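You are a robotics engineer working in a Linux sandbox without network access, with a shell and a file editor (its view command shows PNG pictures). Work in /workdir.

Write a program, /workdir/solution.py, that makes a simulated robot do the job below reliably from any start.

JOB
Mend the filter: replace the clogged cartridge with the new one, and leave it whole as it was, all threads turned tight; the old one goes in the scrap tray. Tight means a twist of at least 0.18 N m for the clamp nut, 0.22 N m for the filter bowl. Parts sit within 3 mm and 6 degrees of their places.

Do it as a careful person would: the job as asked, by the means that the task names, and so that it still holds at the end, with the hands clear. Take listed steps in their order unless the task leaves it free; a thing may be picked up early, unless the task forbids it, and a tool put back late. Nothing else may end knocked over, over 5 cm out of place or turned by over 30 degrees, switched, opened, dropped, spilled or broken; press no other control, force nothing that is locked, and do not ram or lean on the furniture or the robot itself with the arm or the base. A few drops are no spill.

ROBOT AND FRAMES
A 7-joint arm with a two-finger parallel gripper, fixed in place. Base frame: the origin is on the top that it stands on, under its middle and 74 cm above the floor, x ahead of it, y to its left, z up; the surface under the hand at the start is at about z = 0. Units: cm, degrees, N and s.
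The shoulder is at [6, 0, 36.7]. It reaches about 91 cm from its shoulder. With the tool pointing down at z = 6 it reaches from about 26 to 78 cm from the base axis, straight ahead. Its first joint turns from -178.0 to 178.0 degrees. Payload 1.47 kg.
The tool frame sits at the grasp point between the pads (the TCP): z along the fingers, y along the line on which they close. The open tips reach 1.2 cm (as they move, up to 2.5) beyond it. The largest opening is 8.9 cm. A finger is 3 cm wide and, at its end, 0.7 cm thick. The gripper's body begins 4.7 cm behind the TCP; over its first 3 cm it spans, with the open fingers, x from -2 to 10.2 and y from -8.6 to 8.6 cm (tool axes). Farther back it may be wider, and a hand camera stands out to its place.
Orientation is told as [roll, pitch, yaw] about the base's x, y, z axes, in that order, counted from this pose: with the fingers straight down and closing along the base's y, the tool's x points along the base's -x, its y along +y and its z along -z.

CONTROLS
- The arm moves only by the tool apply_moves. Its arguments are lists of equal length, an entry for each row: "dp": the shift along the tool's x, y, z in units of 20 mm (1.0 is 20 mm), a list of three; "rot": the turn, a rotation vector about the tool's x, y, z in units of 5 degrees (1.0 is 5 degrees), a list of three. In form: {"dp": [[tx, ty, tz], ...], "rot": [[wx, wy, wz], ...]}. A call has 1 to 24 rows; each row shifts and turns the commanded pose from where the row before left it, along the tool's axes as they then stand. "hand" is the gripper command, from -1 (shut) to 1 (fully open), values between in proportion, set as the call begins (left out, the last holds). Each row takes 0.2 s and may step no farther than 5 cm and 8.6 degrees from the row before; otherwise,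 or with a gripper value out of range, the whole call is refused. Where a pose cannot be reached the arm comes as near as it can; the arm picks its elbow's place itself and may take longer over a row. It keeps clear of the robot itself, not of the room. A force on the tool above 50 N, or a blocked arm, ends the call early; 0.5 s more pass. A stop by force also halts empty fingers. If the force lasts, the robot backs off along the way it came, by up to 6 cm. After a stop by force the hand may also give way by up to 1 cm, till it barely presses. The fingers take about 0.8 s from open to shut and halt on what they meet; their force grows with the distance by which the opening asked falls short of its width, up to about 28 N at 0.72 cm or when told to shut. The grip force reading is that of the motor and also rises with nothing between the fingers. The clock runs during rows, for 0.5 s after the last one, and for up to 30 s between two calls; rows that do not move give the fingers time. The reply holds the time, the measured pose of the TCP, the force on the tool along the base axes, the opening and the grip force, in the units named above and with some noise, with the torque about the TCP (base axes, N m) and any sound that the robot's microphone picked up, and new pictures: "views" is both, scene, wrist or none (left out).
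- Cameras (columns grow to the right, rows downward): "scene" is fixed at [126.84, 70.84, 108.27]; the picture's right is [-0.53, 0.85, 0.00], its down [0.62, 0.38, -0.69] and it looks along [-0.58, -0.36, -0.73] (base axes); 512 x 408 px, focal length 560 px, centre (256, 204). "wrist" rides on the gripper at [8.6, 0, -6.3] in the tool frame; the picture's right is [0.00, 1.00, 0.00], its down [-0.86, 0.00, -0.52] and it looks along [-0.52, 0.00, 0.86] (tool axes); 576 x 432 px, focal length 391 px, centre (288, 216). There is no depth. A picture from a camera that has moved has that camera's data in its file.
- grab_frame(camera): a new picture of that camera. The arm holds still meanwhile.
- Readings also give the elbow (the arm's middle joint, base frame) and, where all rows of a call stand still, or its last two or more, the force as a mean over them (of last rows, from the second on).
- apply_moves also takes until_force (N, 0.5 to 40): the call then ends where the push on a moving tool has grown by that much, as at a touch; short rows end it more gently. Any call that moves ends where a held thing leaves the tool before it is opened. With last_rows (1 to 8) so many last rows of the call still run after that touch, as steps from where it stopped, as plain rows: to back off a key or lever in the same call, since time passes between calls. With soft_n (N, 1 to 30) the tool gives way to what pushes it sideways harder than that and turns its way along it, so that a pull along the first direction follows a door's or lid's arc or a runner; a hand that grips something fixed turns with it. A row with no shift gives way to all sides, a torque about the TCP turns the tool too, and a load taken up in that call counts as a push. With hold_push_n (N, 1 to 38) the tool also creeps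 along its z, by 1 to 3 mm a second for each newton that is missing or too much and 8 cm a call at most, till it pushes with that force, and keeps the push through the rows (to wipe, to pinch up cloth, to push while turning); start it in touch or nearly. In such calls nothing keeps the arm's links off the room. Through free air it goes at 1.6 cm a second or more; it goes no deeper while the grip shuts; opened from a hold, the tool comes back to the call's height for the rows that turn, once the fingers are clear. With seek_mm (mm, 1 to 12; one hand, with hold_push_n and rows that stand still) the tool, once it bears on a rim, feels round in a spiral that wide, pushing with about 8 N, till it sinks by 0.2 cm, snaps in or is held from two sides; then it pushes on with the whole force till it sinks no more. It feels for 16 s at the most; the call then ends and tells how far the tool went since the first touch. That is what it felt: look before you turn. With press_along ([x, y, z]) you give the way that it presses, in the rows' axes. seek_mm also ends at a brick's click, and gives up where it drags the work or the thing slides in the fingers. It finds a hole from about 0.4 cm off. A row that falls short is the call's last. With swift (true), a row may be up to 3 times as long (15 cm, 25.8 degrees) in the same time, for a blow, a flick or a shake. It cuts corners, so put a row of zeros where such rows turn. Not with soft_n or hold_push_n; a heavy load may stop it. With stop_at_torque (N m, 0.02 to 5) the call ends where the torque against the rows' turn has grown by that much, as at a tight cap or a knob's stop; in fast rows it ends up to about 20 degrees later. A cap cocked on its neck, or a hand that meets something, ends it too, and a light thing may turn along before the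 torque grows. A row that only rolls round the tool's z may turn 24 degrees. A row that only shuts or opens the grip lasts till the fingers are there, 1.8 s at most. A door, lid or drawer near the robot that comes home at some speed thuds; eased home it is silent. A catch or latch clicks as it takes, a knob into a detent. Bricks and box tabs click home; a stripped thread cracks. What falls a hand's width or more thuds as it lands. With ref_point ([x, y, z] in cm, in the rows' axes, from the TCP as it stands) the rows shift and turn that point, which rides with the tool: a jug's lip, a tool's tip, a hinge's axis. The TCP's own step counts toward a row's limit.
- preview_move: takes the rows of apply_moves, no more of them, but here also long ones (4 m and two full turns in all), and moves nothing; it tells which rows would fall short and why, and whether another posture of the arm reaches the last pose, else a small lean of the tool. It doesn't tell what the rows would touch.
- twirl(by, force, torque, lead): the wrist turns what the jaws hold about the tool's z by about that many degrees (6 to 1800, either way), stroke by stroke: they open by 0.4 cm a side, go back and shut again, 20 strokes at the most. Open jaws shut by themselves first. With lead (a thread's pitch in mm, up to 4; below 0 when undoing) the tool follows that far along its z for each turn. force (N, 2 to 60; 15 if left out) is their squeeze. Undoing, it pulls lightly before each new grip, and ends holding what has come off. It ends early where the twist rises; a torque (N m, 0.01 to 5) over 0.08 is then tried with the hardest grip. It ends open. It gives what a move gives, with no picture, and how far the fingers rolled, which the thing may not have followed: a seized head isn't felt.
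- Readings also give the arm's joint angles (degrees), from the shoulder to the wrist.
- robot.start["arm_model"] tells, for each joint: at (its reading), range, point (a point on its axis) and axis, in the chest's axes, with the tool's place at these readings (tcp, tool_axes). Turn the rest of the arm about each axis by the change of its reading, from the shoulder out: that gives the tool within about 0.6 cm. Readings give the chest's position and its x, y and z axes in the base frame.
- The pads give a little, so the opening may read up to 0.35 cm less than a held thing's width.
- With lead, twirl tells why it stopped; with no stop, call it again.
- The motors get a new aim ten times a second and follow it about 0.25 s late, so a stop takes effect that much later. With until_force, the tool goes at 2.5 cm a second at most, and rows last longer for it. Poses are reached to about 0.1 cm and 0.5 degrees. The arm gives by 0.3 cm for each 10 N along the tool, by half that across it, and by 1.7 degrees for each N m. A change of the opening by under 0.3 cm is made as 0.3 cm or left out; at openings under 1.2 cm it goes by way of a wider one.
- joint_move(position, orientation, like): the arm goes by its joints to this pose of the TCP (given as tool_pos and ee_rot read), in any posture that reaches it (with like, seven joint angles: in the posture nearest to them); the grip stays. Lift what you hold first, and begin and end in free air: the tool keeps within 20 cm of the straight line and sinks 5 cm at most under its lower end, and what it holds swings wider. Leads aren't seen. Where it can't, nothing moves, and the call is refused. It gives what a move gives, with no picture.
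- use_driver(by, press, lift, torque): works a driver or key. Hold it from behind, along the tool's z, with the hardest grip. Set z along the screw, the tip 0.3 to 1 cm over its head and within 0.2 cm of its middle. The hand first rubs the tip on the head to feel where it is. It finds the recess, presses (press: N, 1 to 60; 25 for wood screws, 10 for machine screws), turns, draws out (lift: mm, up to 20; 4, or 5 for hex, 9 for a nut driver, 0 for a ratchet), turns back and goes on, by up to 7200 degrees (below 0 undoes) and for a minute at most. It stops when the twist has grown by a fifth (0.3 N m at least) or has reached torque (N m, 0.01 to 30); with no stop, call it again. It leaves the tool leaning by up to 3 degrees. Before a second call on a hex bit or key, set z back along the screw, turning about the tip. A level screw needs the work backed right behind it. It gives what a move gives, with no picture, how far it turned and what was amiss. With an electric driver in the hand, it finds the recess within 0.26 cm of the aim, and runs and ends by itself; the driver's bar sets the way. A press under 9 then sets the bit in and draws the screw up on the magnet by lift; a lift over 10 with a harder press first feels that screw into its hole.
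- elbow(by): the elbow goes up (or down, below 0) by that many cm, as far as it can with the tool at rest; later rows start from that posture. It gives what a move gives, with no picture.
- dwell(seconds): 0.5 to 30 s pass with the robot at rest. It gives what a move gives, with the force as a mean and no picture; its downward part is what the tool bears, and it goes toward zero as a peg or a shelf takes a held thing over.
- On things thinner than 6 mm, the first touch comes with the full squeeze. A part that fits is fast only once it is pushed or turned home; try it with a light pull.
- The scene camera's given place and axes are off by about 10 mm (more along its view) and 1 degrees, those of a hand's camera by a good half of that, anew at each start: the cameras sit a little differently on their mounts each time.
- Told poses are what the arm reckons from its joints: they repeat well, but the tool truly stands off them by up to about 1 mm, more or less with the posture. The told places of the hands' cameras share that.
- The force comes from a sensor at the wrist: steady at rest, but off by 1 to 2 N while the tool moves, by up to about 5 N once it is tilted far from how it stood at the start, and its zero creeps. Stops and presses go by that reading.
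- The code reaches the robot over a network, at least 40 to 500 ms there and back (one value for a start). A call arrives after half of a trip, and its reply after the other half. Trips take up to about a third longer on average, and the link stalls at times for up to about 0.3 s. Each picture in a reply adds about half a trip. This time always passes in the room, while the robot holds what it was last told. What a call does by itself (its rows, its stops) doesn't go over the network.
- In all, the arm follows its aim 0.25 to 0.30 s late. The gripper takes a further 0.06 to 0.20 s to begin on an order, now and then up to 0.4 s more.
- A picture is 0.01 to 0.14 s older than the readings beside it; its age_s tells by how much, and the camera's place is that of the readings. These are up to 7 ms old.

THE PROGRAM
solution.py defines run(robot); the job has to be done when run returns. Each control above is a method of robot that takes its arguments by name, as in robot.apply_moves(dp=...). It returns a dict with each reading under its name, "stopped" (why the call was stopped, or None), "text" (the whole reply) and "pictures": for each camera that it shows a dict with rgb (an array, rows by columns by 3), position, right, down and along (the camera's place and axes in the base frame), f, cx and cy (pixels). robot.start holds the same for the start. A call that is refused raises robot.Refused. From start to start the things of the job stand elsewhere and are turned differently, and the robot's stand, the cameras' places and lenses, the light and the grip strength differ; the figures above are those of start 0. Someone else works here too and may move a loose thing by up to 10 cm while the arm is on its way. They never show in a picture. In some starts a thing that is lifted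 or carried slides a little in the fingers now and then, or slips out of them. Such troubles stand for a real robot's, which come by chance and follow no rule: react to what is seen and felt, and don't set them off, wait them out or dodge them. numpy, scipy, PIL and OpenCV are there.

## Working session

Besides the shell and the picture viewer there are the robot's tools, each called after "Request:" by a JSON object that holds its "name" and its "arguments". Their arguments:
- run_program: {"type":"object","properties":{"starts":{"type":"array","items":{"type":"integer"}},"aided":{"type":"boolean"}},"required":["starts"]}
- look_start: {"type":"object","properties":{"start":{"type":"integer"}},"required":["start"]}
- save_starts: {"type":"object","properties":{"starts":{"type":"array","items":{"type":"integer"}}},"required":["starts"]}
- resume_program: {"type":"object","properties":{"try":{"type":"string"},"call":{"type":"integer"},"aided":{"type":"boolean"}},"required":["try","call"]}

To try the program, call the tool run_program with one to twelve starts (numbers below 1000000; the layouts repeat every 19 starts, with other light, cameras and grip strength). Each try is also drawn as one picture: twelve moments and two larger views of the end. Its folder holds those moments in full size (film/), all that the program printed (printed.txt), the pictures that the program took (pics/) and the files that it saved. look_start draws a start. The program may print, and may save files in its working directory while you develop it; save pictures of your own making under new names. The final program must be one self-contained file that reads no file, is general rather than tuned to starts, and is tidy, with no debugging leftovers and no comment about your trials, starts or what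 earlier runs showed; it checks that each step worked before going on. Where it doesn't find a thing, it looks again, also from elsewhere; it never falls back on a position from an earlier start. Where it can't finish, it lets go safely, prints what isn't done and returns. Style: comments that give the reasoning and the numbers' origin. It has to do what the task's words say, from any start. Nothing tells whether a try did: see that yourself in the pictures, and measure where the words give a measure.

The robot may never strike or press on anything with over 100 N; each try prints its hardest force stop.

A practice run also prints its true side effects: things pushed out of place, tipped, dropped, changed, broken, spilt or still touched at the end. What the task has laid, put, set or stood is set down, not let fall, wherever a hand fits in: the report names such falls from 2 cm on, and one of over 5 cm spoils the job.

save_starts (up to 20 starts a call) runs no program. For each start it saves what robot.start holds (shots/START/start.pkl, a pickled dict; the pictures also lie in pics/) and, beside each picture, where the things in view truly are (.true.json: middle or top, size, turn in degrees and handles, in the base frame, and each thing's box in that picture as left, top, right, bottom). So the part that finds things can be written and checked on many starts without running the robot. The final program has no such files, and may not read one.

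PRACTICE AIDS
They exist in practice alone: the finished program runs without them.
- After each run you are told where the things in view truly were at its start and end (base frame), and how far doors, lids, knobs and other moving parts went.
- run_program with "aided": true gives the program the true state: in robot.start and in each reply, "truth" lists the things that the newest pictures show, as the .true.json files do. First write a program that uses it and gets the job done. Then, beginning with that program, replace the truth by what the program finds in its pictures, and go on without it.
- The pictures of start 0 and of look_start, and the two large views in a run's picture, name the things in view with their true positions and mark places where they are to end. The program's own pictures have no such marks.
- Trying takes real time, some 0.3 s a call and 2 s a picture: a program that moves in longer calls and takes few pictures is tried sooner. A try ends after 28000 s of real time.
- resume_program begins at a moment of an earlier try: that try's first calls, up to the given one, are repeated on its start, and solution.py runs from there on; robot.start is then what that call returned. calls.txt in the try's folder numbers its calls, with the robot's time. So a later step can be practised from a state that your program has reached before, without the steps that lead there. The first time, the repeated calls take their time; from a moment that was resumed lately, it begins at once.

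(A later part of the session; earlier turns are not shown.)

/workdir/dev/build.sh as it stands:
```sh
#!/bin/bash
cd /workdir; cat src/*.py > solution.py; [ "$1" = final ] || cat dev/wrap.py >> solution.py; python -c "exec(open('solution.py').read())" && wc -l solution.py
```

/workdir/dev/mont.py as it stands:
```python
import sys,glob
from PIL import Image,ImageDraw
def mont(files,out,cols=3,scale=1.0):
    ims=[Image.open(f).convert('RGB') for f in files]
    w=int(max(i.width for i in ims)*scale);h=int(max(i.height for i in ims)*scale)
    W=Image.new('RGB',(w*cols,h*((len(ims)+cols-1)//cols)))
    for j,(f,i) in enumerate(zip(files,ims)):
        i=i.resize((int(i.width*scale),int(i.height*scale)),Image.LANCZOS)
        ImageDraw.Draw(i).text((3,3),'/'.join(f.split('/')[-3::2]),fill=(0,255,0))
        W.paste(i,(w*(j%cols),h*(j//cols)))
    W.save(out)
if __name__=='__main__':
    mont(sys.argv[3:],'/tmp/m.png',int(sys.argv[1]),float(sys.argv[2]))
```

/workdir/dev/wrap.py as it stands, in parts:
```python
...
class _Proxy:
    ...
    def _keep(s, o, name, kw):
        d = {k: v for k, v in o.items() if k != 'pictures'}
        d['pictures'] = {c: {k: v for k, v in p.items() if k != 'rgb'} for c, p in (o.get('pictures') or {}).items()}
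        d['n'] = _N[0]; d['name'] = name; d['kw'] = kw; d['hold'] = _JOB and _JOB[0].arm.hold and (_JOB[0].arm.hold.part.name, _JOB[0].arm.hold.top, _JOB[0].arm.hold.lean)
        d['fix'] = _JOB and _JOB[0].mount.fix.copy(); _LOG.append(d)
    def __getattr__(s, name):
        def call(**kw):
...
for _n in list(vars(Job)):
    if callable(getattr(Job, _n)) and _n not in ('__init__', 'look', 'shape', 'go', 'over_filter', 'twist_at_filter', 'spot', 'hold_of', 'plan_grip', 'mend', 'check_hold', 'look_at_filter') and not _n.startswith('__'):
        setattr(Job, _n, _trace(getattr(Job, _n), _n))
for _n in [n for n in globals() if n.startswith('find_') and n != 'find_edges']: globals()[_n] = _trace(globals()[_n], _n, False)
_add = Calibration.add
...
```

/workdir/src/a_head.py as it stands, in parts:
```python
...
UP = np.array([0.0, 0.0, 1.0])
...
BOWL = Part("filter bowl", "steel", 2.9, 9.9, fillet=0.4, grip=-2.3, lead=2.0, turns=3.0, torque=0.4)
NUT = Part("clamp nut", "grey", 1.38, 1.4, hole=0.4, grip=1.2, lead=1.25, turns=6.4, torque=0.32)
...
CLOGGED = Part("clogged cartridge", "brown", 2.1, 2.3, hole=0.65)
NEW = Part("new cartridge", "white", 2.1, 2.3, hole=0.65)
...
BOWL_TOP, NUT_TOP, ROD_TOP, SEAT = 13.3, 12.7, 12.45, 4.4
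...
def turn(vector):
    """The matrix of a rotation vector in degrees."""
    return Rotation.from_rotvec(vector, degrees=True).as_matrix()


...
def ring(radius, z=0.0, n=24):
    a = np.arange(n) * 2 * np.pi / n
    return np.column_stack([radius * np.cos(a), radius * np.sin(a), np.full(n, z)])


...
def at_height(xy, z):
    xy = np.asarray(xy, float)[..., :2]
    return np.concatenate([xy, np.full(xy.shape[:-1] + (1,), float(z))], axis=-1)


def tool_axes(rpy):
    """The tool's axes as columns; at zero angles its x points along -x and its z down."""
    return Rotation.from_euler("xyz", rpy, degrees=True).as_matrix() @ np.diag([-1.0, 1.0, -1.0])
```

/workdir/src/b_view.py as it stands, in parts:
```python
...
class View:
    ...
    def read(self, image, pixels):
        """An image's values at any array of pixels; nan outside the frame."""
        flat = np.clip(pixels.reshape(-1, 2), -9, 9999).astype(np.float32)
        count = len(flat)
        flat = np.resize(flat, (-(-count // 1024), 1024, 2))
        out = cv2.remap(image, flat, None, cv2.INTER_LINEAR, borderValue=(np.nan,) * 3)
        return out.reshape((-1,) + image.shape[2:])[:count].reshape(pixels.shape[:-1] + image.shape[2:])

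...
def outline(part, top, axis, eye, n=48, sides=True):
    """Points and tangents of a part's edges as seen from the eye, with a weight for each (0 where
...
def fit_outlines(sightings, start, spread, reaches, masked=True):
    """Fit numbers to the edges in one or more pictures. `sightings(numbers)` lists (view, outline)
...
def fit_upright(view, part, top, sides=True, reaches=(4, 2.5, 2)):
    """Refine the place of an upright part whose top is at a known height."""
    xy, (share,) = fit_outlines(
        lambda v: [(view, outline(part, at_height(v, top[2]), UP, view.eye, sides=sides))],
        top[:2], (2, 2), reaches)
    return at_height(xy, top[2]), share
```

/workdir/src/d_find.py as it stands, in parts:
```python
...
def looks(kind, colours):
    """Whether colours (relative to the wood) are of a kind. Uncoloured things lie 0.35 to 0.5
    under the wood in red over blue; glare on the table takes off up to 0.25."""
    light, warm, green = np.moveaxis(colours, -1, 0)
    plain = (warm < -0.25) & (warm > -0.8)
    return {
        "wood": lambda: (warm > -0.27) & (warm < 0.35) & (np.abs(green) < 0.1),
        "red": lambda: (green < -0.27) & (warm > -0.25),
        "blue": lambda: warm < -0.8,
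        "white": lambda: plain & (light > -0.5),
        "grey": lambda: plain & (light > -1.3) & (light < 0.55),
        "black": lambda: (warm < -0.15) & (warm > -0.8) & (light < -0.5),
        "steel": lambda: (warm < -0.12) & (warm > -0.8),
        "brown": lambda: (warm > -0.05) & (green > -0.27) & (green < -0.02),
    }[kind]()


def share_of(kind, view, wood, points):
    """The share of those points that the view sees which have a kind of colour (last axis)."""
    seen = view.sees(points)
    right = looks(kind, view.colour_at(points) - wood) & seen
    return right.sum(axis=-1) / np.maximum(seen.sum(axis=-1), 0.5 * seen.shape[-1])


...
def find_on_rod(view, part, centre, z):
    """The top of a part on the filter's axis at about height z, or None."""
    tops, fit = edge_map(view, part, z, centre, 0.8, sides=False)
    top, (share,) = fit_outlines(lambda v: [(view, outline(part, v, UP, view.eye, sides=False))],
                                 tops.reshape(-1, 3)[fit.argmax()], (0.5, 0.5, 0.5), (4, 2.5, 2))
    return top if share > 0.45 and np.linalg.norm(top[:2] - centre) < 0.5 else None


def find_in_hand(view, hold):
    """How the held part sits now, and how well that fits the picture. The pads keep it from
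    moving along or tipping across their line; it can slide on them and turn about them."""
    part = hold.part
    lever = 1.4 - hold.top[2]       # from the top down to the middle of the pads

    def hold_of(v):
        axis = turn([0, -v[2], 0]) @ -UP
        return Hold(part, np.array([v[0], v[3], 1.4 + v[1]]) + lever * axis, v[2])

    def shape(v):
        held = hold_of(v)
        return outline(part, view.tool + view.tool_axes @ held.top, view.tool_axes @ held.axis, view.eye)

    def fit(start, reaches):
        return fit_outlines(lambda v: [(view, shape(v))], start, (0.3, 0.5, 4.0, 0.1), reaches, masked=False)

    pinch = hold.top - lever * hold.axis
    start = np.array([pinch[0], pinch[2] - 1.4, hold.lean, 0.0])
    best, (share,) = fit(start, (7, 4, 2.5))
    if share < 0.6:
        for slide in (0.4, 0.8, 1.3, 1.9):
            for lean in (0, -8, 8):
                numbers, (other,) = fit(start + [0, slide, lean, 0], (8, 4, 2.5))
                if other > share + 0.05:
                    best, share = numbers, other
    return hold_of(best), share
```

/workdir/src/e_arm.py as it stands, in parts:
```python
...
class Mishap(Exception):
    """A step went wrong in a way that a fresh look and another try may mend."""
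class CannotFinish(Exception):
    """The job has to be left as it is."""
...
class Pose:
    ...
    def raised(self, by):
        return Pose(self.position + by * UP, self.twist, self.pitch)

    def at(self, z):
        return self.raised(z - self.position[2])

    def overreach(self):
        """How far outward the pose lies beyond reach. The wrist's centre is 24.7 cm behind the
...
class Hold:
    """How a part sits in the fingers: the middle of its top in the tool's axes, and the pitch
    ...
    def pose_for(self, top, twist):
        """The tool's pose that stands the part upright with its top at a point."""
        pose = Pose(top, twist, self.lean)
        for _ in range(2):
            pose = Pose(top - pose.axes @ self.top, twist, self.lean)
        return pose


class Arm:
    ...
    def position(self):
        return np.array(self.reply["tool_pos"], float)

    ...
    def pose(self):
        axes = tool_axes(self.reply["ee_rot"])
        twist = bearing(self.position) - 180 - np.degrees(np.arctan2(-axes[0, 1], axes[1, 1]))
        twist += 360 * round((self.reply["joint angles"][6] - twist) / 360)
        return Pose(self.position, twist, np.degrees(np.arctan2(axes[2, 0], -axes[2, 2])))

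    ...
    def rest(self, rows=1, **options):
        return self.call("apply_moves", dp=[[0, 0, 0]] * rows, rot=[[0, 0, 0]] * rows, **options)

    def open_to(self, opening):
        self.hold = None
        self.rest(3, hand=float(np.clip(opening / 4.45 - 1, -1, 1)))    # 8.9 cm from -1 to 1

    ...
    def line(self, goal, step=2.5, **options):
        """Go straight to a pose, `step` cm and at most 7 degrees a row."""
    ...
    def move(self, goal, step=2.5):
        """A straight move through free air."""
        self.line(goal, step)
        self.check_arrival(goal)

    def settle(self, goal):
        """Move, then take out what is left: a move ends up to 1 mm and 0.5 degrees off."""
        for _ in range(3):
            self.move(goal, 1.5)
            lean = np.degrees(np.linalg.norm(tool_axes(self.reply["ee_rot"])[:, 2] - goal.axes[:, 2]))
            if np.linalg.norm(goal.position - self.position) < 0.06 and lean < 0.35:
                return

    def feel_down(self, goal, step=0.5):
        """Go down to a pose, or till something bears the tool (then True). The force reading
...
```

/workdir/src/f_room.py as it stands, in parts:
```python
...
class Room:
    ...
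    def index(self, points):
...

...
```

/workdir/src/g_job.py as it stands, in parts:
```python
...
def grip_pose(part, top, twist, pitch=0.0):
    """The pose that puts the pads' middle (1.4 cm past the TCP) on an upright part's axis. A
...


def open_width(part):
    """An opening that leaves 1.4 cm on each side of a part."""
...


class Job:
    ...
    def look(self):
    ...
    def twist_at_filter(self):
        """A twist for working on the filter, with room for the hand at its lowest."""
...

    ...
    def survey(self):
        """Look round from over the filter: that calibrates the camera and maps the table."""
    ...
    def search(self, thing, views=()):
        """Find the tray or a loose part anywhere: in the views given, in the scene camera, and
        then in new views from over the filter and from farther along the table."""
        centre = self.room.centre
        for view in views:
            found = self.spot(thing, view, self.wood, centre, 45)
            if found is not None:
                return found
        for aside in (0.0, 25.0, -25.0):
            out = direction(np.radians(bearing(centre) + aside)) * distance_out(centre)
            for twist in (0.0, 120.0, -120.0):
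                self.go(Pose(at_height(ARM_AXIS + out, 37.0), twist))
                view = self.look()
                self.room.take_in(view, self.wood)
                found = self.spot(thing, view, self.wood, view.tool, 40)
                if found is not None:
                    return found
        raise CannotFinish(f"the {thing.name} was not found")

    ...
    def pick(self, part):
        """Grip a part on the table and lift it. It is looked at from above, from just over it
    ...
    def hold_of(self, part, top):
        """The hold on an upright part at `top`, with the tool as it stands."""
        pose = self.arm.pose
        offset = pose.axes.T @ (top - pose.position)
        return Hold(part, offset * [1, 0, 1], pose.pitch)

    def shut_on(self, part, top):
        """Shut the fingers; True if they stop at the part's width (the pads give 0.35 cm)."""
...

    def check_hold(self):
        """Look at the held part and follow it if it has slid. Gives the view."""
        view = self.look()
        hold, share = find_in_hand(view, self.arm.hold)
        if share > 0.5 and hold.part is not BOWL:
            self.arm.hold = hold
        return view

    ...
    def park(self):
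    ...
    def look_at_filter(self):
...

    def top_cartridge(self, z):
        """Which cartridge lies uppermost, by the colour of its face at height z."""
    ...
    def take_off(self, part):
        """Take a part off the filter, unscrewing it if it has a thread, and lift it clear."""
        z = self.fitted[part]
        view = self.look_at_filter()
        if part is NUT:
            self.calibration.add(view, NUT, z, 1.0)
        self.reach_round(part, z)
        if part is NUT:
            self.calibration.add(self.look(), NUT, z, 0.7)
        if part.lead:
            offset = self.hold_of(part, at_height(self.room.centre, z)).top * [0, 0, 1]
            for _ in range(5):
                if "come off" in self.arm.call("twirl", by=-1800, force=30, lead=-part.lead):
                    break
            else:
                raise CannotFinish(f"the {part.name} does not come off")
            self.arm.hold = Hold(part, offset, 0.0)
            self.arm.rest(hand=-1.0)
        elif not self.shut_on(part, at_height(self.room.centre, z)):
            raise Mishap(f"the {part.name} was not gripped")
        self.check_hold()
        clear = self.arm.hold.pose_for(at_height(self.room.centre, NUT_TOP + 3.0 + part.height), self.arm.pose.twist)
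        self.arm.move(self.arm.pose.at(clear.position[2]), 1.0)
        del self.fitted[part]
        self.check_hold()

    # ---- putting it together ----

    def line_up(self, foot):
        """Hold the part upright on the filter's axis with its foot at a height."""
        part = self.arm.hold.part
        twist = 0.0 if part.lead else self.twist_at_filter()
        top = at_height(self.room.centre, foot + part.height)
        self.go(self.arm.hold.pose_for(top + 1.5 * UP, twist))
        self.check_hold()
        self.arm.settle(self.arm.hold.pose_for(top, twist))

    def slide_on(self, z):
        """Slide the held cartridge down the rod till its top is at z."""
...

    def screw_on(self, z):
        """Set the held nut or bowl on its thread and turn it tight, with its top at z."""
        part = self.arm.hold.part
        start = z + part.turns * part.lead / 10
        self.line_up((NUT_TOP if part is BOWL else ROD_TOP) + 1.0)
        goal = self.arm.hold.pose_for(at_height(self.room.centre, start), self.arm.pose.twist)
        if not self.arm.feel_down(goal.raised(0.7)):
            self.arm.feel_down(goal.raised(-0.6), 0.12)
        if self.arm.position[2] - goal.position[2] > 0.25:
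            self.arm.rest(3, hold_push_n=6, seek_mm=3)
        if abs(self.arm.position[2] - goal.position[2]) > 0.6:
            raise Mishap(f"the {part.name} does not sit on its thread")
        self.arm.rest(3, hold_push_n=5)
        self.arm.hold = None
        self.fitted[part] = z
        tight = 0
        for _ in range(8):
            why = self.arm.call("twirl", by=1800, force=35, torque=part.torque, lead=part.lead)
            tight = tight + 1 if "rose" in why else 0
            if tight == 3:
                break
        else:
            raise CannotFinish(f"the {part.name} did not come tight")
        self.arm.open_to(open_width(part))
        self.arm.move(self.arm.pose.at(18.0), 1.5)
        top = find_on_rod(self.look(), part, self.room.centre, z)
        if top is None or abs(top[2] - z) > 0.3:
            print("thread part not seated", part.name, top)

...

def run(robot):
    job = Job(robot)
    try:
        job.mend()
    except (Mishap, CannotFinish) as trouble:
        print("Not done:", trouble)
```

```bash
cd /workdir; wc -l src/*.py; sed -i "s/d\['hold'\] = _JOB and /d['hold'] = bool(_JOB) and /; s/d\['fix'\] = _JOB and /d['fix'] = bool(_JOB) and /" dev/wrap.py; grep -v '^ *#[0-9]* [0-9]*  t.*\]  $' runs/018_start0/trace.txt | sed 's/^ *//' | cut -c1-170 | sed -n '20,140p'
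```

```text
   82 src/a_head.py
  221 src/b_view.py
   57 src/c_cal.py
  139 src/d_find.py
  162 src/e_arm.py
  157 src/f_room.py
  418 src/g_job.py
 1236 total
=cal True fix[-0.01 -0.22 -0.51 0.07 -0.05 0.05] c[55.04 29.60] sc0.05
#16 1 views=wrist t30 p[54.95 29.66 19.91] r[0.00 0.10] J7 -105 w8.87 g0 F[-0.10 -0.30 -0.40]  
T filter c[55.00 29.50 8.40] tilt 0 z[3.40 13.30] inhand [-0.15 -0.09 6.56]
=cal True fix[0.18 -0.10 -0.26 0.29 -0.49 0.05] c[55.04 29.60] sc0.06
#18 1 views=wrist t34 p[54.85 25.30 20.07] r[-0.20 0.10] J7 -12 w8.87 g0 F[0.10 0.60 -0.10]  
=cal True fix[0.22 -0.13 -0.28 0.24 -0.56 0.04] c[55.04 29.59] sc0.06
#20 1 views=wrist t37 p[54.52 33.89 19.92] r[0.10 0.00] J7 -10 w8.87 g0 F[0.00 0.20 -0.50]  
=cal True fix[0.17 -0.12 -0.25 0.19 -0.49 0.26] c[55.04 29.58] sc0.07
#22 1 views=wrist t41 p[55.07 29.66 20.08] r[0.00 0.00] J7 67 w8.87 g0 F[-0.30 0.30 0.00]  
T filter c[55.00 29.50 8.40] tilt 0 z[3.40 13.30] inhand [0.06 0.16 6.73]
=cal True fix[0.16 -0.10 -0.26 0.20 -0.46 0.31] c[55.04 29.58] sc0.08
>search  tray [V V V V V]
=find_tray() [[22.04 28.08] 0.07]
>search  new [V V V V V]
=find_upright(new) None
=find_upright(new) None
=find_upright(new) [73.09 33.61 2.30]
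>pick  new
#23 3 hand=0.60 t44 p[55.07 29.66 20.07] r[0.00 0.00] J7 67 w7.07 g0 F[-0.10 0.50 0.20]  
#25 1 views=wrist t48 p[72.75 33.36 17.25] r[0.20 14.70] J7 -1 w7.07 g0 F[0.40 0.40 -0.20]  
T new c[73.00 33.30 1.20] tilt 0 z[0.00 2.30] inhand [-3.59 0.12 14.46]
=find_upright(new) [73.03 33.51 2.30]
>close_in  new
#27 1 views=wrist t51 p[72.70 33.36 7.33] r[-0.10 14.90] J7 -1 w7.07 g0 F[-0.50 0.30 0.10]  
T new c[73.00 33.30 1.20] tilt 0 z[0.00 2.30] inhand [-1.05 0.20 4.87]
=find_upright(new) [73.01 33.46 2.30]
#29 1 views=wrist t53 p[72.70 33.36 7.33] r[-0.10 14.90] J7 -1 w7.07 g0 F[-0.50 0.10 0.00]  
T new c[73.00 33.30 1.20] tilt 0 z[0.00 2.30] inhand [-1.05 0.20 4.87]
=find_upright(new) [73.01 33.46 2.30]
#31 3 until_force=5 t56 p[72.72 33.31 2.99] r[0.40 15.00] J7 -1 w7.07 g0 F[0.00 0.20 -0.30]  
#35 1 views=wrist t59 p[72.70 33.21 3.10] r[-0.10 14.90] J7 -1 w7.07 g0 F[-0.20 0.70 -0.30]  
T new c[73.00 33.30 1.20] tilt 0 z[0.00 2.30] inhand [0.11 0.06 0.80]
=find_in_hand(H(new [0.17 -0.00 0.87] 14.9)) [H(new [0.17 -0.07 0.91] 15.6) 0.82]
>shut_on  new [73.01 33.46 2.30]
#36 3 hand=-1.00 t61 p[72.71 33.21 3.10] r[0.00 14.90] J7 -1 w4.19 g28 F[0.00 0.40 -0.40]  
>park 
#39 1 views=wrist t68 p[40.74 36.36 7.09] r[0.30 15.20] J7 4 w4.19 g28 F[0.10 1.00 -0.20]  
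T new c[41.00 36.60 5.20] tilt 0 z[4.00 6.30] inhand [0.15 0.02 0.81]
=find_in_hand(H(new [0.16 -0.00 0.87] 14.9)) [H(new [0.16 -0.01 0.93] 15.4) 0.83]
>set_down  [41.00 36.50 2.30] 0.00
#41 5 until_force=5 t70 p[40.77 36.21 3.58] r[-0.20 15.40] J7 3 w4.19 g28 F[0.20 0.20 0.00]  
#42 11 until_force=5 t73 p[40.80 36.25 3.07] r[0.20 15.30] J7 4 w4.19 g28 F[-0.30 0.10 0.40] STOP stopped in row 9: the force on the tool changed by as much as was aske 
#43 7 until_force=5 t74 p[40.77 36.23 3.07] r[0.20 15.30] J7 4 w4.19 g28 F[-0.20 0.40 0.50] STOP stopped in row 4: the force on the tool changed by as much as was aske 
#44 3 hand=0.30 t76 p[40.78 36.23 3.07] r[0.20 15.30] J7 4 w5.77 g0 F[-0.10 0.40 -0.10]  
#46 1 views=wrist t78 p[40.74 36.19 7.30] r[-0.30 15.40] J7 3 w5.77 g0 F[0.20 0.10 -0.80]  
T new c[41.10 36.40 1.20] tilt 0 z[0.00 2.30] inhand [-0.93 0.14 4.88]
=find_upright(new) [41.06 36.53 2.30]
>take_off  bowl
#48 1 views=wrist t81 p[55.07 29.58 18.05] r[-0.10 0.10] J7 -1 w5.77 g0 F[-0.20 0.70 -0.60]  
T filter c[55.00 29.50 8.40] tilt 0 z[3.40 13.30] inhand [-0.11 0.04 4.70]
>reach_round  bowl 13.30
#49 3 hand=0.96 t83 p[55.07 29.58 18.05] r[-0.10 0.10] J7 -1 w8.68 g0 F[-0.10 0.50 -0.30]  
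#53 6 until_force=5 t89 p[55.06 29.56 10.96] r[-0.10 0.30] J7 -1 w8.68 g0 F[0.10 0.30 -0.20]  
#55 twirl by=-1800 force=30 lead=-2.00 t165 p[55.06 29.60 11.76] r[0.60 -0.70] J7 -167 w7.16 g0 F[-0.10 0.00 -0.50]  fingers rolled: -911.0
#56 twirl by=-1800 force=30 lead=-2.00 t183 p[54.96 29.53 12.36] r[0.30 -0.60] J7 -167 w5.74 g28 F[-0.30 0.30 -1.30] STOP it has come off its thread and is still held fin
#57 1 hand=-1.00 t184 p[54.95 29.51 12.43] r[0.30 -0.60] J7 -167 w5.74 g28 F[0.10 0.60 -1.30]  
#58 1 views=wrist t185 p[54.95 29.51 12.43] r[0.30 -0.60] J7 -167 w5.74 g28 F[0.00 0.30 -1.30]  
T filter c[55.00 29.50 9.50] tilt 1 z[4.50 14.50] inhand [-0.05 -0.03 -2.02]
=find_in_hand(H(bowl [0.00 -0.00 -2.34] 0.0)) [H(bowl [-0.17 -0.00 -2.12] -0.8) 0.89]
#60 1 views=wrist t189 p[54.95 29.50 23.20] r[0.30 -0.60] J7 -172 w5.74 g28 F[0.10 0.20 -1.00]  
T carbon c[55.00 29.50 7.80] tilt 0 z[6.70 9.00] inhand [0.11 -0.11 14.25]
T mineral c[55.00 29.50 10.10] tilt 0 z[9.00 11.30] inhand [0.09 -0.10 11.95]
T filter c[55.00 29.50 20.30] tilt 1 z[15.30 25.30] inhand [-0.06 -0.02 -2.05]
T clogged c[55.00 29.50 5.60] tilt 0 z[4.40 6.70] inhand [0.14 -0.12 16.45]
=find_in_hand(H(bowl [0.00 -0.00 -2.34] 0.0)) [H(bowl [-0.20 0.01 -2.09] -1.0) 0.86]
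>park 
#63 1 views=wrist t197 p[67.04 19.43 11.71] r[0.30 0.00] J7 -24 w5.74 g28 F[-0.10 0.50 -1.00]  
T filter c[67.00 19.30 8.80] tilt 1 z[3.80 13.80] inhand [-0.12 0.07 -2.04]
=find_in_hand(H(bowl [0.00 -0.00 -2.34] 0.0)) [H(bowl [-0.14 0.00 -2.18] -0.7) 0.78]
>set_down  [67.00 19.50 9.90] -30.00
#65 5 until_force=5 t200 p[66.93 19.45 8.05] r[-0.20 0.10] J7 -24 w5.74 g27 F[0.10 0.40 -1.10]  
#66 11 until_force=5 t201 p[67.01 19.48 7.88] r[-0.20 0.10] J7 -24 w5.74 g28 F[0.00 0.10 0.00] STOP stopped in row 5: the force on the tool changed by as much as was aske
#67 10 until_force=5 t203 p[67.00 19.51 7.90] r[0.20 0.00] J7 -23 w5.74 g28 F[-0.10 0.70 0.50] STOP stopped in row 5: the force on the tool changed by as much as was aske
#68 3 hand=0.66 t204 p[67.01 19.51 7.90] r[0.20 0.00] J7 -23 w7.35 g0 F[-0.20 0.40 -0.40]  
#70 1 views=wrist t207 p[66.93 19.49 14.90] r[0.20 0.00] J7 -24 w7.35 g0 F[0.30 0.40 0.00]  
T filter c[66.90 19.40 5.00] tilt 0 z[0.00 9.90] inhand [-0.09 0.02 4.95]
=find_upright(bowl) [66.90 19.41 9.90]
>take_off  nut
#72 1 views=wrist t210 p[55.04 29.47 18.07] r[-0.20 -0.10] J7 5 w7.35 g0 F[0.00 0.20 0.00]  
T carbon c[55.00 29.50 7.80] tilt 0 z[6.70 9.00] inhand [-0.00 -0.01 9.12]
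T mineral c[55.00 29.50 10.10] tilt 0 z[9.00 11.30] inhand [-0.01 -0.02 6.82]
T clamp c[55.00 29.50 12.00] tilt 0 z[11.30 12.70] inhand [-0.01 -0.03 5.37]
T clogged c[55.00 29.50 5.60] tilt 0 z[4.40 6.70] inhand [0.00 -0.01 11.32]
=cal True fix[0.17 -0.08 -0.28 0.24 -0.46 0.34] c[55.04 29.58] sc0.07
>reach_round  nut 12.70
#73 3 hand=0.27 t212 p[55.04 29.47 18.06] r[-0.20 -0.10] J7 5 w5.64 g0 F[0.20 0.40 -0.30]  
#75 4 until_force=5 t214 p[55.02 29.53 13.85] r[0.30 0.00] J7 6 w5.64 g0 F[0.00 0.20 0.10]  
#77 1 views=wrist t216 p[55.06 29.58 13.87] r[-0.20 0.00] J7 5 w5.64 g0 F[0.20 0.60 0.00]  
T carbon c[55.00 29.50 7.80] tilt 0 z[6.70 9.00] inhand [-0.09 0.05 4.92]
T mineral c[55.00 29.50 10.10] tilt 0 z[9.00 11.30] inhand [-0.09 0.05 2.62]
T clamp c[55.00 29.50 12.00] tilt 0 z[11.30 12.70] inhand [-0.09 0.04 1.17]
T clogged c[55.00 29.50 5.60] tilt 0 z[4.40 6.70] inhand [-0.09 0.06 7.12]
=cal True fix[0.18 -0.07 -0.33 0.24 -0.46 0.43] c[55.05 29.58] sc0.08
#78 twirl by=-1800 force=30 lead=-1.25 t282 p[55.04 29.63 14.24] r[-0.20 -0.50] J7 -166 w4.15 g0 F[-0.50 0.30 -0.70]  fingers rolled: -910.0
#79 twirl by=-1800 force=30 lead=-1.25 t356 p[55.03 29.58 14.60] r[0.50 -1.30] J7 -167 w4.15 g0 F[-0.50 0.10 -0.40]  fingers rolled: -900.0
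#80 twirl by=-1800 force=30 lead=-1.25 t388 p[55.00 29.55 15.20] r[0.90 -1.20] J7 -168 w2.79 g28 F[0.10 0.80 -0.50] STOP it has come off its thread and is still held fing
#81 1 hand=-1.00 t389 p[55.00 29.55 15.20] r[0.90 -1.20] J7 -168 w2.79 g28 F[-0.20 0.70 -0.40]  
#82 1 views=wrist t390 p[55.00 29.55 15.20] r[0.90 -1.20] J7 -168 w2.79 g29 F[-0.10 0.80 -0.60]  
T carbon c[55.00 29.50 7.90] tilt 0 z[6.70 9.00] inhand [0.16 -0.13 6.15]
T mineral c[55.00 29.50 10.20] tilt 0 z[9.00 11.30] inhand [0.11 -0.10 3.85]
T clamp c[55.00 29.40 13.20] tilt 0 z[12.50 13.90] inhand [0.13 -0.13 1.30]
T clogged c[55.00 29.50 5.60] tilt 0 z[4.40 6.70] inhand [0.21 -0.17 8.45]
=find_in_hand(H(nut [-0.00 -0.00 1.17] 0.0)) [H(nut [-0.24 0.02 1.50] -2.0) 0.85]
#84 1 views=wrist t392 p[55.04 29.51 18.67] r[0.00 -1.20] J7 -169 w2.79 g28 F[-0.10 0.40 -0.90]  
T carbon c[55.00 29.50 7.90] tilt 0 z[6.70 9.00] inhand [0.24 0.02 9.62]
T mineral c[55.00 29.50 10.20] tilt 0 z[9.00 11.30] inhand [0.19 0.02 7.32]
T clamp c[55.00 29.40 16.70] tilt 1 z[15.90 17.40] inhand [0.13 -0.06 1.27]
T clogged c[55.00 29.50 5.60] tilt 0 z[4.40 6.70] inhand [0.29 0.02 11.92]
=find_in_hand(H(nut [-0.24 0.02 1.50] -2.0)) [H(nut [-0.22 0.03 1.48] -2.2) 0.82]
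>park 
#86 1 views=wrist t398 p[40.37 24.21 6.80] r[0.00 -2.00] J7 -51 w2.79 g28 F[0.00 0.20 0.00]  
T clamp c[40.40 24.10 4.80] tilt 2 z[4.10 5.60] inhand [-0.07 -0.01 1.30]
=find_in_hand(H(nut [-0.22 0.03 1.48] -2.2)) [H(nut [-0.23 -0.00 1.48] -1.0) 0.75]
>set_down  [40.50 24.00 1.40] -75.00
#88 5 until_force=5 t401 p[40.45 24.29 3.38] r[0.30 -0.90] J7 -47 w2.79 g28 F[0.20 0.40 -0.50]  
#89 11 until_force=5 t403 p[40.52 24.31 2.69] r[-0.20 -1.00] J7 -47 w2.79 g28 F[-0.10 0.50 0.30] STOP stopped in row 9: the force on the tool changed by as much as was as
#90 6 until_force=5 t405 p[40.40 24.23 2.68] r[-0.20 -1.00] J7 -47 w2.79 g28 F[-0.20 0.40 0.40] STOP stopped in row 4: the force on the tool changed by as much as was ask
#91 3 hand=-0.02 t407 p[40.40 24.24 2.68] r[-0.20 -1.00] J7 -47 w4.37 g0 F[-0.30 0.40 0.00]  
#93 1 views=wrist t409 p[40.44 24.25 6.42] r[0.30 -0.90] J7 -51 w4.37 g0 F[0.40 0.20 -0.30]  
T clamp c[40.40 24.20 0.70] tilt 0 z[0.00 1.40] inhand [0.05 -0.08 5.02]
=find_upright(nut) [40.44 24.28 1.40]
```

```bash
cd /workdir && cat > dev/tr.sh <<'E'
#!/bin/bash
# compact trace: tr.sh RUN FROM TO
awk -v a=$2 -v b=$3 '{ if (match($0,/^ *#[0-9]+/)) {s=$1; sub("#","",s); n=s+0} if (n>=a && n<=b) print }' runs/$1/trace.txt | sed 's/^ *//; s/STOP stopped in row \([0-9]*\): the force on.*/TOUCH\1/; s/views=wrist/V/; s/until_force/uf/' | awk '/^T /{ if ($0 ~ /inhand \[[^ ]* [^ ]* (-|[0-2]\.)/ || $0 !~ /tilt [0-3] /) print; next} {print}' | cut -c1-175
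E
chmod +x dev/tr.sh; dev/tr.sh 018_start0 236 271; echo; tail -12 runs/018_start4/trace.txt | cut -c1-170; python dev/mont.py 4 0.7 $(ls runs/018_start0/pics/*wrist.png | tail -5) $(ls runs/018_start4/pics/*wrist.png | tail -1) runs/018_start0/film/*1[01]*
```

```text
#236 3 hold_push_n=6 seek_mm=4 t639 p[55.08 29.54 11.80] r[0.00 1.60] J7 6 w4.15 g27 F[0.10 0.00 0.50] STOP stopped in row 3: it sank and bears again, or is held from two side
#237 2 uf=5 t640 p[55.09 29.52 12.47] r[0.00 1.70] J7 6 w4.15 g27 F[-0.10 -0.20 -0.70]  
#238 9 uf=5 t643 p[55.10 29.56 11.80] r[0.00 1.60] J7 6 w4.15 g26 F[-0.30 0.30 0.70] TOUCH9
#239 3 uf=5 t644 p[55.10 29.56 11.80] r[0.00 1.60] J7 6 w4.15 g27 F[-0.30 0.20 0.50] TOUCH3
#240 3 hand=0.60 t646 p[55.10 29.56 11.80] r[0.00 1.60] J7 6 w7.16 g0 F[0.00 0.50 0.10]  
#241 5  t648 p[55.06 29.50 18.03] r[0.00 1.70] J7 4 w7.16 g0 F[-0.30 0.50 0.40]  
#242 1 V t649 p[55.06 29.51 18.00] r[0.00 1.60] J7 4 w7.16 g0 F[0.10 0.30 0.10]  
=find_on_rod(mineral) [55.07 29.58 11.21]
>pick  nut
#243 3 hand=0.27 t651 p[55.06 29.51 17.99] r[0.00 1.60] J7 4 w5.64 g0 F[0.00 0.20 0.10]  
#244 6  t653 p[40.50 24.26 16.37] r[0.30 0.00] J7 -26 w5.64 g0 F[-0.20 0.30 0.10]  
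#245 1 V t654 p[40.51 24.29 16.37] r[0.20 -0.10] J7 -26 w5.64 g0 F[-0.20 0.40 0.00]  
=find_upright(nut) [40.46 24.29 1.40]
>close_in  nut
#246 4  t655 p[40.43 24.35 6.35] r[-0.30 0.10] J7 -19 w5.64 g0 F[0.20 0.40 0.40]  
#247 1 V t656 p[40.41 24.33 6.39] r[-0.20 0.20] J7 -19 w5.64 g0 F[-0.30 0.60 0.00]  
=find_upright(nut) [40.46 24.26 1.40]
#248 1  t657 p[40.46 24.23 6.38] r[0.20 -0.10] J7 -18 w5.64 g0 F[-0.20 0.50 0.00]  
#249 1 V t658 p[40.45 24.26 6.39] r[0.20 -0.10] J7 -18 w5.64 g0 F[-0.20 0.40 0.00]  
=find_upright(nut) [40.44 24.27 1.40]
#250 1  t659 p[40.47 24.26 4.61] r[-0.20 0.20] J7 -17 w5.64 g0 F[-0.20 0.00 -0.40]  
#251 3 uf=5 t660 p[40.47 24.25 2.59] r[0.20 -0.10] J7 -16 w5.64 g0 F[0.10 0.20 0.30]  
#252 1  t661 p[40.44 24.27 2.61] r[0.20 0.00] J7 -16 w5.64 g0 F[0.10 0.70 0.30]  
#253 1 V t662 p[40.44 24.27 2.61] r[0.20 0.00] J7 -16 w5.64 g0 F[0.10 0.60 0.20]  
T clamp c[40.40 24.20 0.70] tilt 0 z[0.00 1.40] inhand [-0.08 -0.01 1.21]
=find_in_hand(H(nut [-0.00 0.00 1.21] -0.0)) [H(nut [0.07 0.02 1.17] 0.3) 0.88]
>shut_on  nut [40.44 24.27 1.40]
#254 3 hand=-1.00 t664 p[40.43 24.27 2.61] r[-0.10 0.10] J7 -16 w2.67 g28 F[0.30 0.30 0.10]  
#255 3  t666 p[40.39 24.33 5.59] r[-0.10 0.10] J7 -18 w2.67 g28 F[-0.20 0.60 -0.20]  
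>screw_on  12.70
>line_up  13.45
#256 10  t668 p[55.02 29.61 17.56] r[0.10 -0.10] J7 5 w2.67 g28 F[0.60 0.40 -0.50]  
#257 1 V t669 p[55.01 29.56 17.59] r[0.10 -0.10] J7 5 w2.67 g28 F[0.40 0.20 -0.50]  
T clamp c[55.00 29.40 15.70] tilt 0 z[14.90 16.40] inhand [-0.09 0.13 1.19]
=find_in_hand(H(nut [-0.00 0.00 1.21] 0.1)) [H(nut [-0.27 0.00 1.40] -1.5) 0.86]
#258 1  t670 p[55.38 29.76 16.26] r[0.10 -1.30] J7 5 w2.67 g28 F[0.20 0.30 0.20]  
#259 1  t671 p[55.26 29.72 16.25] r[0.10 -1.30] J7 5 w2.67 g28 F[0.30 0.40 -0.30]  
#260 2 uf=5 t672 p[55.28 29.72 15.56] r[0.10 -1.30] J7 5 w2.67 g28 F[0.10 0.60 0.60]  
#261 11 uf=5 t675 p[55.31 29.79 15.03] r[-0.40 -1.80] J7 4 w2.67 g28 F[0.10 0.40 1.30] TOUCH9
#262 7 uf=5 t676 p[55.37 29.78 15.03] r[0.10 -1.80] J7 5 w2.67 g28 F[0.30 0.70 0.90] TOUCH4
#263 3 hold_push_n=5 t677 p[55.42 29.82 15.02] r[0.10 -1.50] J7 5 w2.67 g28 F[-0.80 -0.70 6.80]  
#264 twirl by=1800 force=35 torque=0.32 lead=1.25 t709 p[55.42 29.47 15.08] r[0.60 -1.50] J7 14 w0.00 g19 F[0.10 0.30 -0.10] STOP the grip shut on nothing heard: thud fingers 
#265 twirl by=1800 force=35 torque=0.32 lead=1.25 t712 p[55.42 29.47 15.08] r[0.60 -1.50] J7 14 w0.00 g19 F[0.40 0.30 -0.10] STOP the jaws are shut, and hold nothing fingers r
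#266 twirl by=1800 force=35 torque=0.32 lead=1.25 t714 p[55.42 29.47 15.08] r[0.60 -1.50] J7 14 w0.00 g19 F[0.10 0.50 0.10] STOP the jaws are shut, and hold nothing fingers ro
#267 twirl by=1800 force=35 torque=0.32 lead=1.25 t716 p[55.42 29.47 15.08] r[0.60 -1.50] J7 14 w0.00 g19 F[0.40 0.70 -0.20] STOP the jaws are shut, and hold nothing fingers r
#268 twirl by=1800 force=35 torque=0.32 lead=1.25 t718 p[55.42 29.47 15.08] r[0.60 -1.50] J7 14 w0.00 g20 F[0.40 0.50 0.20] STOP the jaws are shut, and hold nothing fingers ro
#269 twirl by=1800 force=35 torque=0.32 lead=1.25 t720 p[55.42 29.47 15.08] r[0.60 -1.50] J7 14 w0.00 g19 F[0.20 0.40 0.10] STOP the jaws are shut, and hold nothing fingers ro
#270 twirl by=1800 force=35 torque=0.32 lead=1.25 t722 p[55.42 29.47 15.08] r[0.60 -1.50] J7 14 w0.00 g19 F[0.50 0.60 -0.10] STOP the jaws are shut, and hold nothing fingers r
#271 twirl by=1800 force=35 torque=0.32 lead=1.25 t724 p[55.42 29.47 15.08] r[0.60 -1.50] J7 14 w0.00 g20 F[0.30 0.70 -0.40] STOP the jaws are shut, and hold nothing fingers r
!! screw_on CannotFinish('the clamp nut did not come tight')

    #120 11 until_force=5 t700 p[56.07 42.15 2.76] r[0.20 1.30] J7 -34 w4.16 g28 F[0.10 0.20 -0.10] STOP stopped in row 10: the force on the tool changed by as much as wa
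    #121 6 until_force=5 t702 p[56.04 42.13 2.75] r[0.30 1.30] J7 -34 w4.16 g28 F[0.40 0.50 -0.10] STOP stopped in row 5: the force on the tool changed by as much as was 
    #122 3 hand=0.30 t704 p[56.04 42.12 2.75] r[0.30 1.30] J7 -34 w5.78 g0 F[0.40 0.30 -0.60]  
    #123 4  t706 p[55.98 42.11 7.30] r[-0.20 1.50] J7 -35 w5.78 g0 F[0.20 0.10 -0.90]  
  #124 1 views=wrist t707 p[56.01 42.14 7.34] r[-0.20 1.50] J7 -35 w5.78 g0 F[0.30 0.30 -0.80]  
     T carbon c[56.00 42.10 1.20] tilt 0 z[0.00 2.30] inhand [-0.17 0.01 4.99]
  =find_upright(carbon) [56.06 42.17 2.30]
>top_cartridge  6.70
  #125 10  t710 p[50.02 29.51 18.02] r[0.10 -0.10] J7 5 w5.78 g0 F[0.10 0.50 -0.70]  
  #126 1 views=wrist t711 p[50.01 29.51 17.99] r[0.10 -0.10] J7 5 w5.78 g0 F[0.20 0.30 -0.60]  
     T clogged c[50.10 29.40 5.60] tilt 0 z[4.40 6.70] inhand [0.03 0.12 11.24]
  !! top_cartridge CannotFinish('the stack is not as the leaflet shows it')
```

View /tmp/m.png

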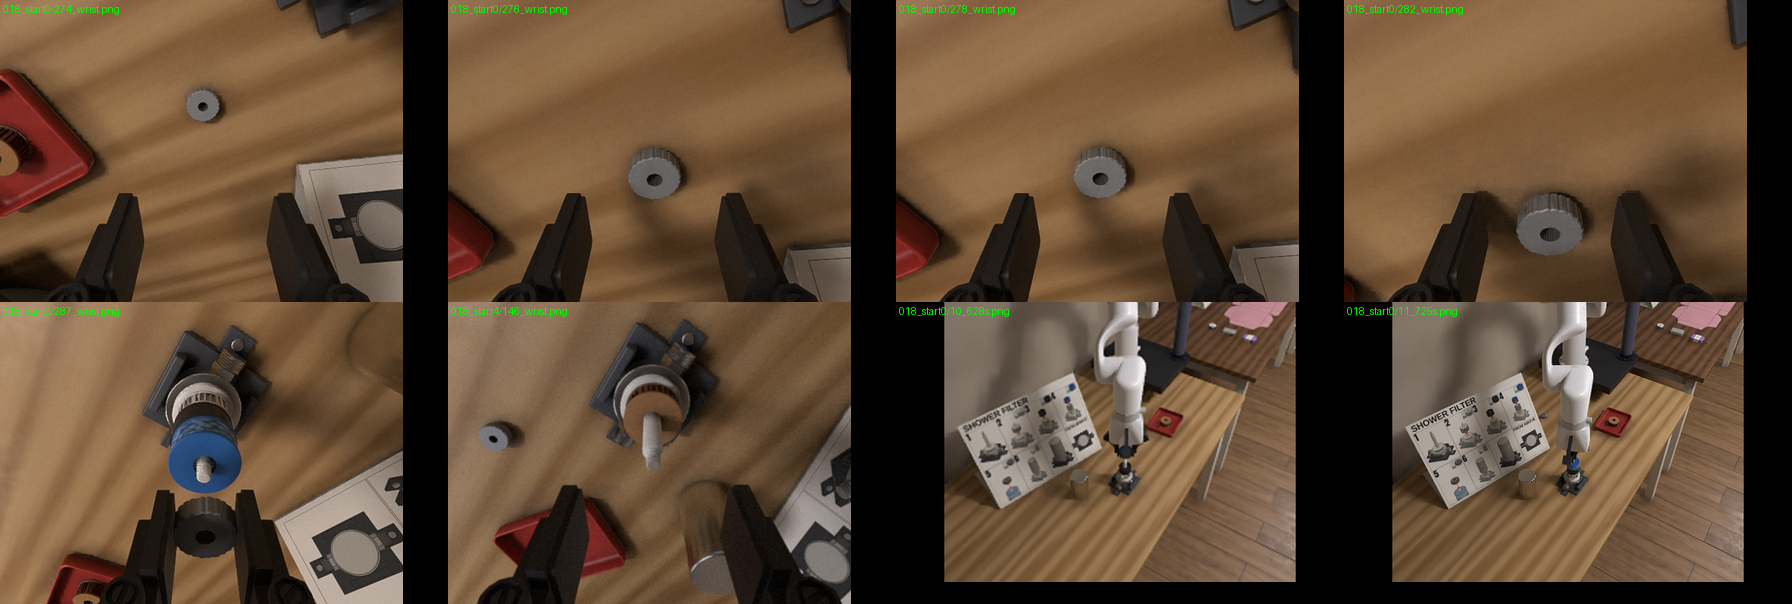

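```bash
cd /workdir && python - <<'E'
import re
s=open('src/d_find.py').read()
i=s.index('def find_in_hand')
s=s[:i]+'''def find_in_hand(view, hold):
    """How the held part sits now, and how well that fits the picture. One picture can't tell a
    shift along its sight line, so only what weight and pads allow is left free: a slide straight
    down, and a turn about the pads."""
    part = hold.part
    lever = 1.4 - hold.top[2]       # from the top down to the middle of the pads
    pinch, down = hold.top - lever * hold.axis, view.tool_axes.T @ -UP

    def hold_of(v):
        return Hold(part, pinch + v[0] * down + [0, v[2], 0] + lever * turn([0, -v[1], 0]) @ -UP, v[1])

    def shape(v):
        held = hold_of(v)
        return outline(part, view.tool + view.tool_axes @ held.top, view.tool_axes @ held.axis, view.eye)

    def fit(slide, lean):
        return fit_outlines(lambda v: [(view, shape(v))], (slide, hold.lean + lean, 0.0),
                            (0.5, 2.0, 0.1), (7, 4, 2.5), masked=False)

    best, (share,) = fit(0.0, 0.0)
    if share < 0.6:
        for slide in (0.3, 0.6, 0.9, 1.2, 1.6, 2.0):
            for lean in (0, -8, 8):
                numbers, (other,) = fit(slide, lean)
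                if other > share + 0.05:
                    best, share = numbers, other
    return hold_of(best * [1, 1, 0]), share

'''
s=s.replace('''"brown": lambda: (warm > -0.05) & (green > -0.27) & (green < -0.02),''','''"brown": lambda: (warm > -0.15) & (green > -0.27) & (green < 0.02),''')
open('src/d_find.py','w').write(s)

s=open('src/g_job.py').read()
s=s.replace('''            view = self.look()
            hold, share = find_in_hand(view, self.hold_of(part, top))
            if share > 0.4 and np.linalg.norm(hold.top - self.hold_of(part, top).top) < 0.6 or part is BOWL:
                if self.shut_on(part, top):
''','''            seen, share = fit_upright(self.look(), part, top, reaches=(10, 5, 2.5))
            if share > 0.4 and np.linalg.norm(seen - top) < 0.3:
                if self.shut_on(part, top):
''')
s=s.replace('''        if share > 0.5 and hold.part is not BOWL:
            self.arm.hold = hold
''','''        if share > 0.45:
            # Changes within the fit's own scatter are left alone.
            lean = hold.lean if abs(hold.lean - self.arm.hold.lean) > 3 else self.arm.hold.lean
            moved = np.linalg.norm(hold.top - self.arm.hold.top) > 0.2 or lean == hold.lean
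            self.arm.hold = Hold(hold.part, hold.top if moved else self.arm.hold.top, lean)
''')
s=s.replace('''        return Hold(part, offset * [1, 0, 1], pose.pitch)
''','''        return Hold(part, offset * [1, 0, 1], pose.pitch if abs(pose.pitch) > 2 else 0.0)
''')
s=s.replace('''        twist = 0.0 if part.lead else self.twist_at_filter()
''','''        twist = -135.0 if part.lead else self.twist_at_filter()
''')
i=s.index('    def screw_on');j=s.index('def run(robot)')
s=s[:i]+'''    def start_thread(self, z):
        """Set the held nut or bowl on its thread and turn it in till a light pull shows it caught."""
        part = self.arm.hold.part
        start = at_height(self.room.centre, z + part.turns * part.lead / 10)
        self.line_up((NUT_TOP if part is BOWL else ROD_TOP) + 1.0)
        for attempt in range(3):
            goal = self.arm.hold.pose_for(start, self.arm.pose.twist)
            if not self.arm.feel_down(self.arm.pose.at(goal.position[2] + 0.7)):
                self.arm.feel_down(self.arm.pose.at(goal.position[2] - 0.6), 0.12)
            if attempt or self.arm.position[2] - goal.position[2] > 0.2:
                self.arm.rest(3, hold_push_n=6, seek_mm=3)
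            if abs(self.arm.position[2] - goal.position[2]) > 1.0:
                break
            self.arm.call("apply_moves", dp=[[0, 0, 0]] * 20, rot=[[0, 0, 0]] * 2 + [[0, 0, 3]] * 18, hold_push_n=5)
            low = self.arm.pose
            if not self.arm.line(low.raised(0.8), 0.1, until_force=9):
                self.arm.line(low.raised(0.1))
                return
            self.arm.settle(self.arm.hold.pose_for(start + UP, -135.0))
        raise Mishap(f"the {part.name} does not catch on its thread")

    def screw_on(self, z):
        """Screw the held nut or bowl on and turn it tight, with its top at z."""
        part = self.arm.hold.part
        self.start_thread(z)
        self.arm.hold = None
        self.fitted[part] = z
        tight = 0
        for _ in range(8):
            why = self.arm.call("twirl", by=1800, force=35, torque=part.torque, lead=part.lead)
            if "nothing" in why:
                raise Mishap(f"the {part.name} came off again")
            tight = tight + 1 if "rose" in why else 0
            if tight == 3:
                break
        else:
            raise CannotFinish(f"the {part.name} did not come tight")
        self.arm.open_to(open_width(part))
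        self.arm.move(self.arm.pose.at(18.0), 1.5)
        top = find_on_rod(self.look(), part, self.room.centre, z)
        if top is None or abs(top[2] - z) > 0.3:
            print("thread part not seated", part.name, top)

    # ---- the whole ----

    def recover(self, part, seat):
        """After a mishap, get the hand empty and clear, and learn where the part has got to."""
        if self.arm.hold:
            if np.linalg.norm(self.arm.position[:2] - self.room.centre) < 2:
                self.lift_clear()
            self.park()
            return
        lost_at = self.arm.position
        self.arm.move(self.arm.pose.at(max(lost_at[2] + 2, 18.0)), 1.5)
        self.arm.open_to(open_width(part))
        view = self.look_at_filter()
        self.fitted.pop(part, None)
        for z in (seat, seat + part.turns * part.lead / 10):
            top = find_on_rod(view, part, self.room.centre, z)
            if top is not None and share_of(part.colour, view, self.wood, top + ring(0.7 * part.radius)) > 0.3:
                self.fitted[part] = top[2]
                return
        self.room.tops[part] = at_height(lost_at, part.height)

    def shift(self, part, seat, deliver):
        """Take a part from wherever it is and deliver it; `seat` is its top's height on the filter."""
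        failed = False
        for _ in range(6):
            try:
                if failed:
                    self.recover(part, seat)
                if part in self.fitted:
                    self.take_off(part)
                else:
                    self.pick(part)
                return deliver()
            except Mishap as mishap:
                print(f"Trying again: {mishap}")
                failed = True
        raise CannotFinish(f"the {part.name} could not be put in its place")

    def mend(self):
        self.survey()
        if grip_pose(NEW, self.room.tops[NEW], 0.0).overreach() > 0:
            self.shift(NEW, SEAT, self.park)
        self.shift(BOWL, BOWL_TOP, self.park)
        self.shift(NUT, NUT_TOP, self.park)
        sound = []
        for level in (3, 2, 1):
            z = SEAT + level * NEW.height
            part = self.top_cartridge(z)
            self.fitted[part] = z
            if part is CLOGGED:
                break
            self.shift(part, z, self.park)
            sound.insert(0, (part, z))
        else:
            raise CannotFinish("no clogged cartridge was found")
        self.shift(CLOGGED, z, self.scrap)
        for part, seat in [(NEW, z)] + sound:
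            self.shift(part, seat, lambda: self.slide_on(seat))
        for part, seat in ((NUT, NUT_TOP), (BOWL, BOWL_TOP)):
            self.shift(part, seat, lambda: self.screw_on(seat))
        self.arm.move(self.arm.pose.at(30.0))


'''+s[j:]
s=s.replace('''        clear = self.arm.hold.pose_for(at_height(self.room.centre, NUT_TOP + 3.0 + part.height), self.arm.pose.twist)
        self.arm.move(self.arm.pose.at(clear.position[2]), 1.0)
        del self.fitted[part]
        self.check_hold()
''','''        del self.fitted[part]
        self.lift_clear()

    def lift_clear(self):
        """Lift the held part till its foot is 3 cm over the stack, allowing for any slide."""
        for _ in range(3):
            hold = self.arm.hold
            clear = hold.pose_for(at_height(self.room.centre, NUT_TOP + 3.0 + hold.part.height), 0.0).position[2]
            if self.arm.position[2] > clear - 0.6:
                return
            self.arm.move(self.arm.pose.at(clear), 1.0)
            self.check_hold()
''')
open('src/g_job.py','w').write(s)
s=open('dev/wrap.py').read()
s=s.replace("if n.startswith('find_') and n != 'find_edges']","if n.startswith('find_') and n != 'find_edges']")
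s=s.replace("'mend', 'check_hold'","'mend', 'shift', 'check_hold'")
open('dev/wrap.py','w').write(s)
E
dev/build.sh; df -h /workdir | tail -1; grep -n "twirl" runs/018_start7/trace.txt | cut -c1-220
```

```text
1362 solution.py
/dev/vda        252G  2.0G   80G   3% /
117:  #66 twirl by=-1800 force=30 lead=-2.00 t192 p[19.49 -49.90 11.59] r[-0.30 0.20] J7 -175 w7.15 g0 F[-0.50 0.00 -0.30]  fingers rolled: -911.0
118:  #67 twirl by=-1800 force=30 lead=-2.00 t248 p[19.59 -49.92 12.35] r[-0.40 -0.40] J7 -173 w5.75 g28 F[-0.70 -0.10 -1.10] STOP it has come off its thread and is still held fingers rolled: -541.0
167:  #91 twirl by=-1800 force=30 lead=-1.25 t356 p[19.54 -50.00 14.39] r[-0.10 0.60] J7 -176 w4.12 g0 F[-0.90 0.30 -0.20]  fingers rolled: -910.0
168:  #92 twirl by=-1800 force=30 lead=-1.25 t430 p[19.52 -49.92 14.78] r[-0.70 0.20] J7 -175 w4.12 g0 F[-1.00 0.10 -0.20]  fingers rolled: -900.0
169:  #93 twirl by=-1800 force=30 lead=-1.25 t461 p[19.55 -49.89 15.40] r[-0.80 0.30] J7 -176 w2.72 g28 F[-0.60 0.30 -0.20] STOP it has come off its thread and is still held fingers rolled: -360.0
513:  #276 twirl by=1800 force=35 torque=0.32 lead=1.25 t834 p[19.56 -50.10 14.29] r[0.50 1.70] J7 161 w4.12 g0 F[-0.70 0.50 -0.30]  fingers rolled: 1090.0
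514:  #277 twirl by=1800 force=35 torque=0.32 lead=1.25 t898 p[19.53 -50.03 14.08] r[0.40 1.60] J7 159 w4.12 g0 F[-0.20 0.30 -0.10]  fingers rolled: 900.0
515:  #278 twirl by=1800 force=35 torque=0.32 lead=1.25 t933 p[19.52 -50.03 14.06] r[0.00 -1.90] J7 10 w4.12 g0 F[-0.70 0.40 -0.30] STOP the twist at the wrist rose to the torque asked for fingers rolled: 182.0
516:  #279 twirl by=1800 force=35 torque=0.32 lead=1.25 t945 p[19.48 -50.11 14.01] r[0.00 -1.80] J7 13 w4.12 g0 F[-0.70 0.40 -0.40] STOP the twist at the wrist rose to the torque asked for fingers rolled: 1.0
517:  #280 twirl by=1800 force=35 torque=0.32 lead=1.25 t958 p[19.50 -50.04 14.00] r[-0.10 -1.80] J7 16 w4.12 g0 F[-0.70 0.30 -0.50] STOP the twist at the wrist rose to the torque asked for fingers rolled: 1.0
587:  #314 twirl by=1800 force=35 torque=0.40 lead=2.00 t1096 p[19.56 -49.99 11.18] r[-0.20 0.00] J7 101 w7.24 g0 F[-0.80 0.30 -0.50] STOP the twist at the wrist rose to the torque asked for fingers rolled: 1039.0
588:  #315 twirl by=1800 force=35 torque=0.40 lead=2.00 t1108 p[19.57 -49.98 11.16] r[0.00 -0.10] J7 106 w7.08 g0 F[-0.80 0.30 -0.40] STOP the twist at the wrist rose to the torque asked for fingers rolled: 1.0
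589:  #316 twirl by=1800 force=35 torque=0.40 lead=2.00 t1120 p[19.57 -50.01 11.15] r[0.10 -0.10] J7 110 w7.24 g0 F[-0.80 0.20 -0.20] STOP the twist at the wrist rose to the torque asked for fingers rolled: 1.0
```

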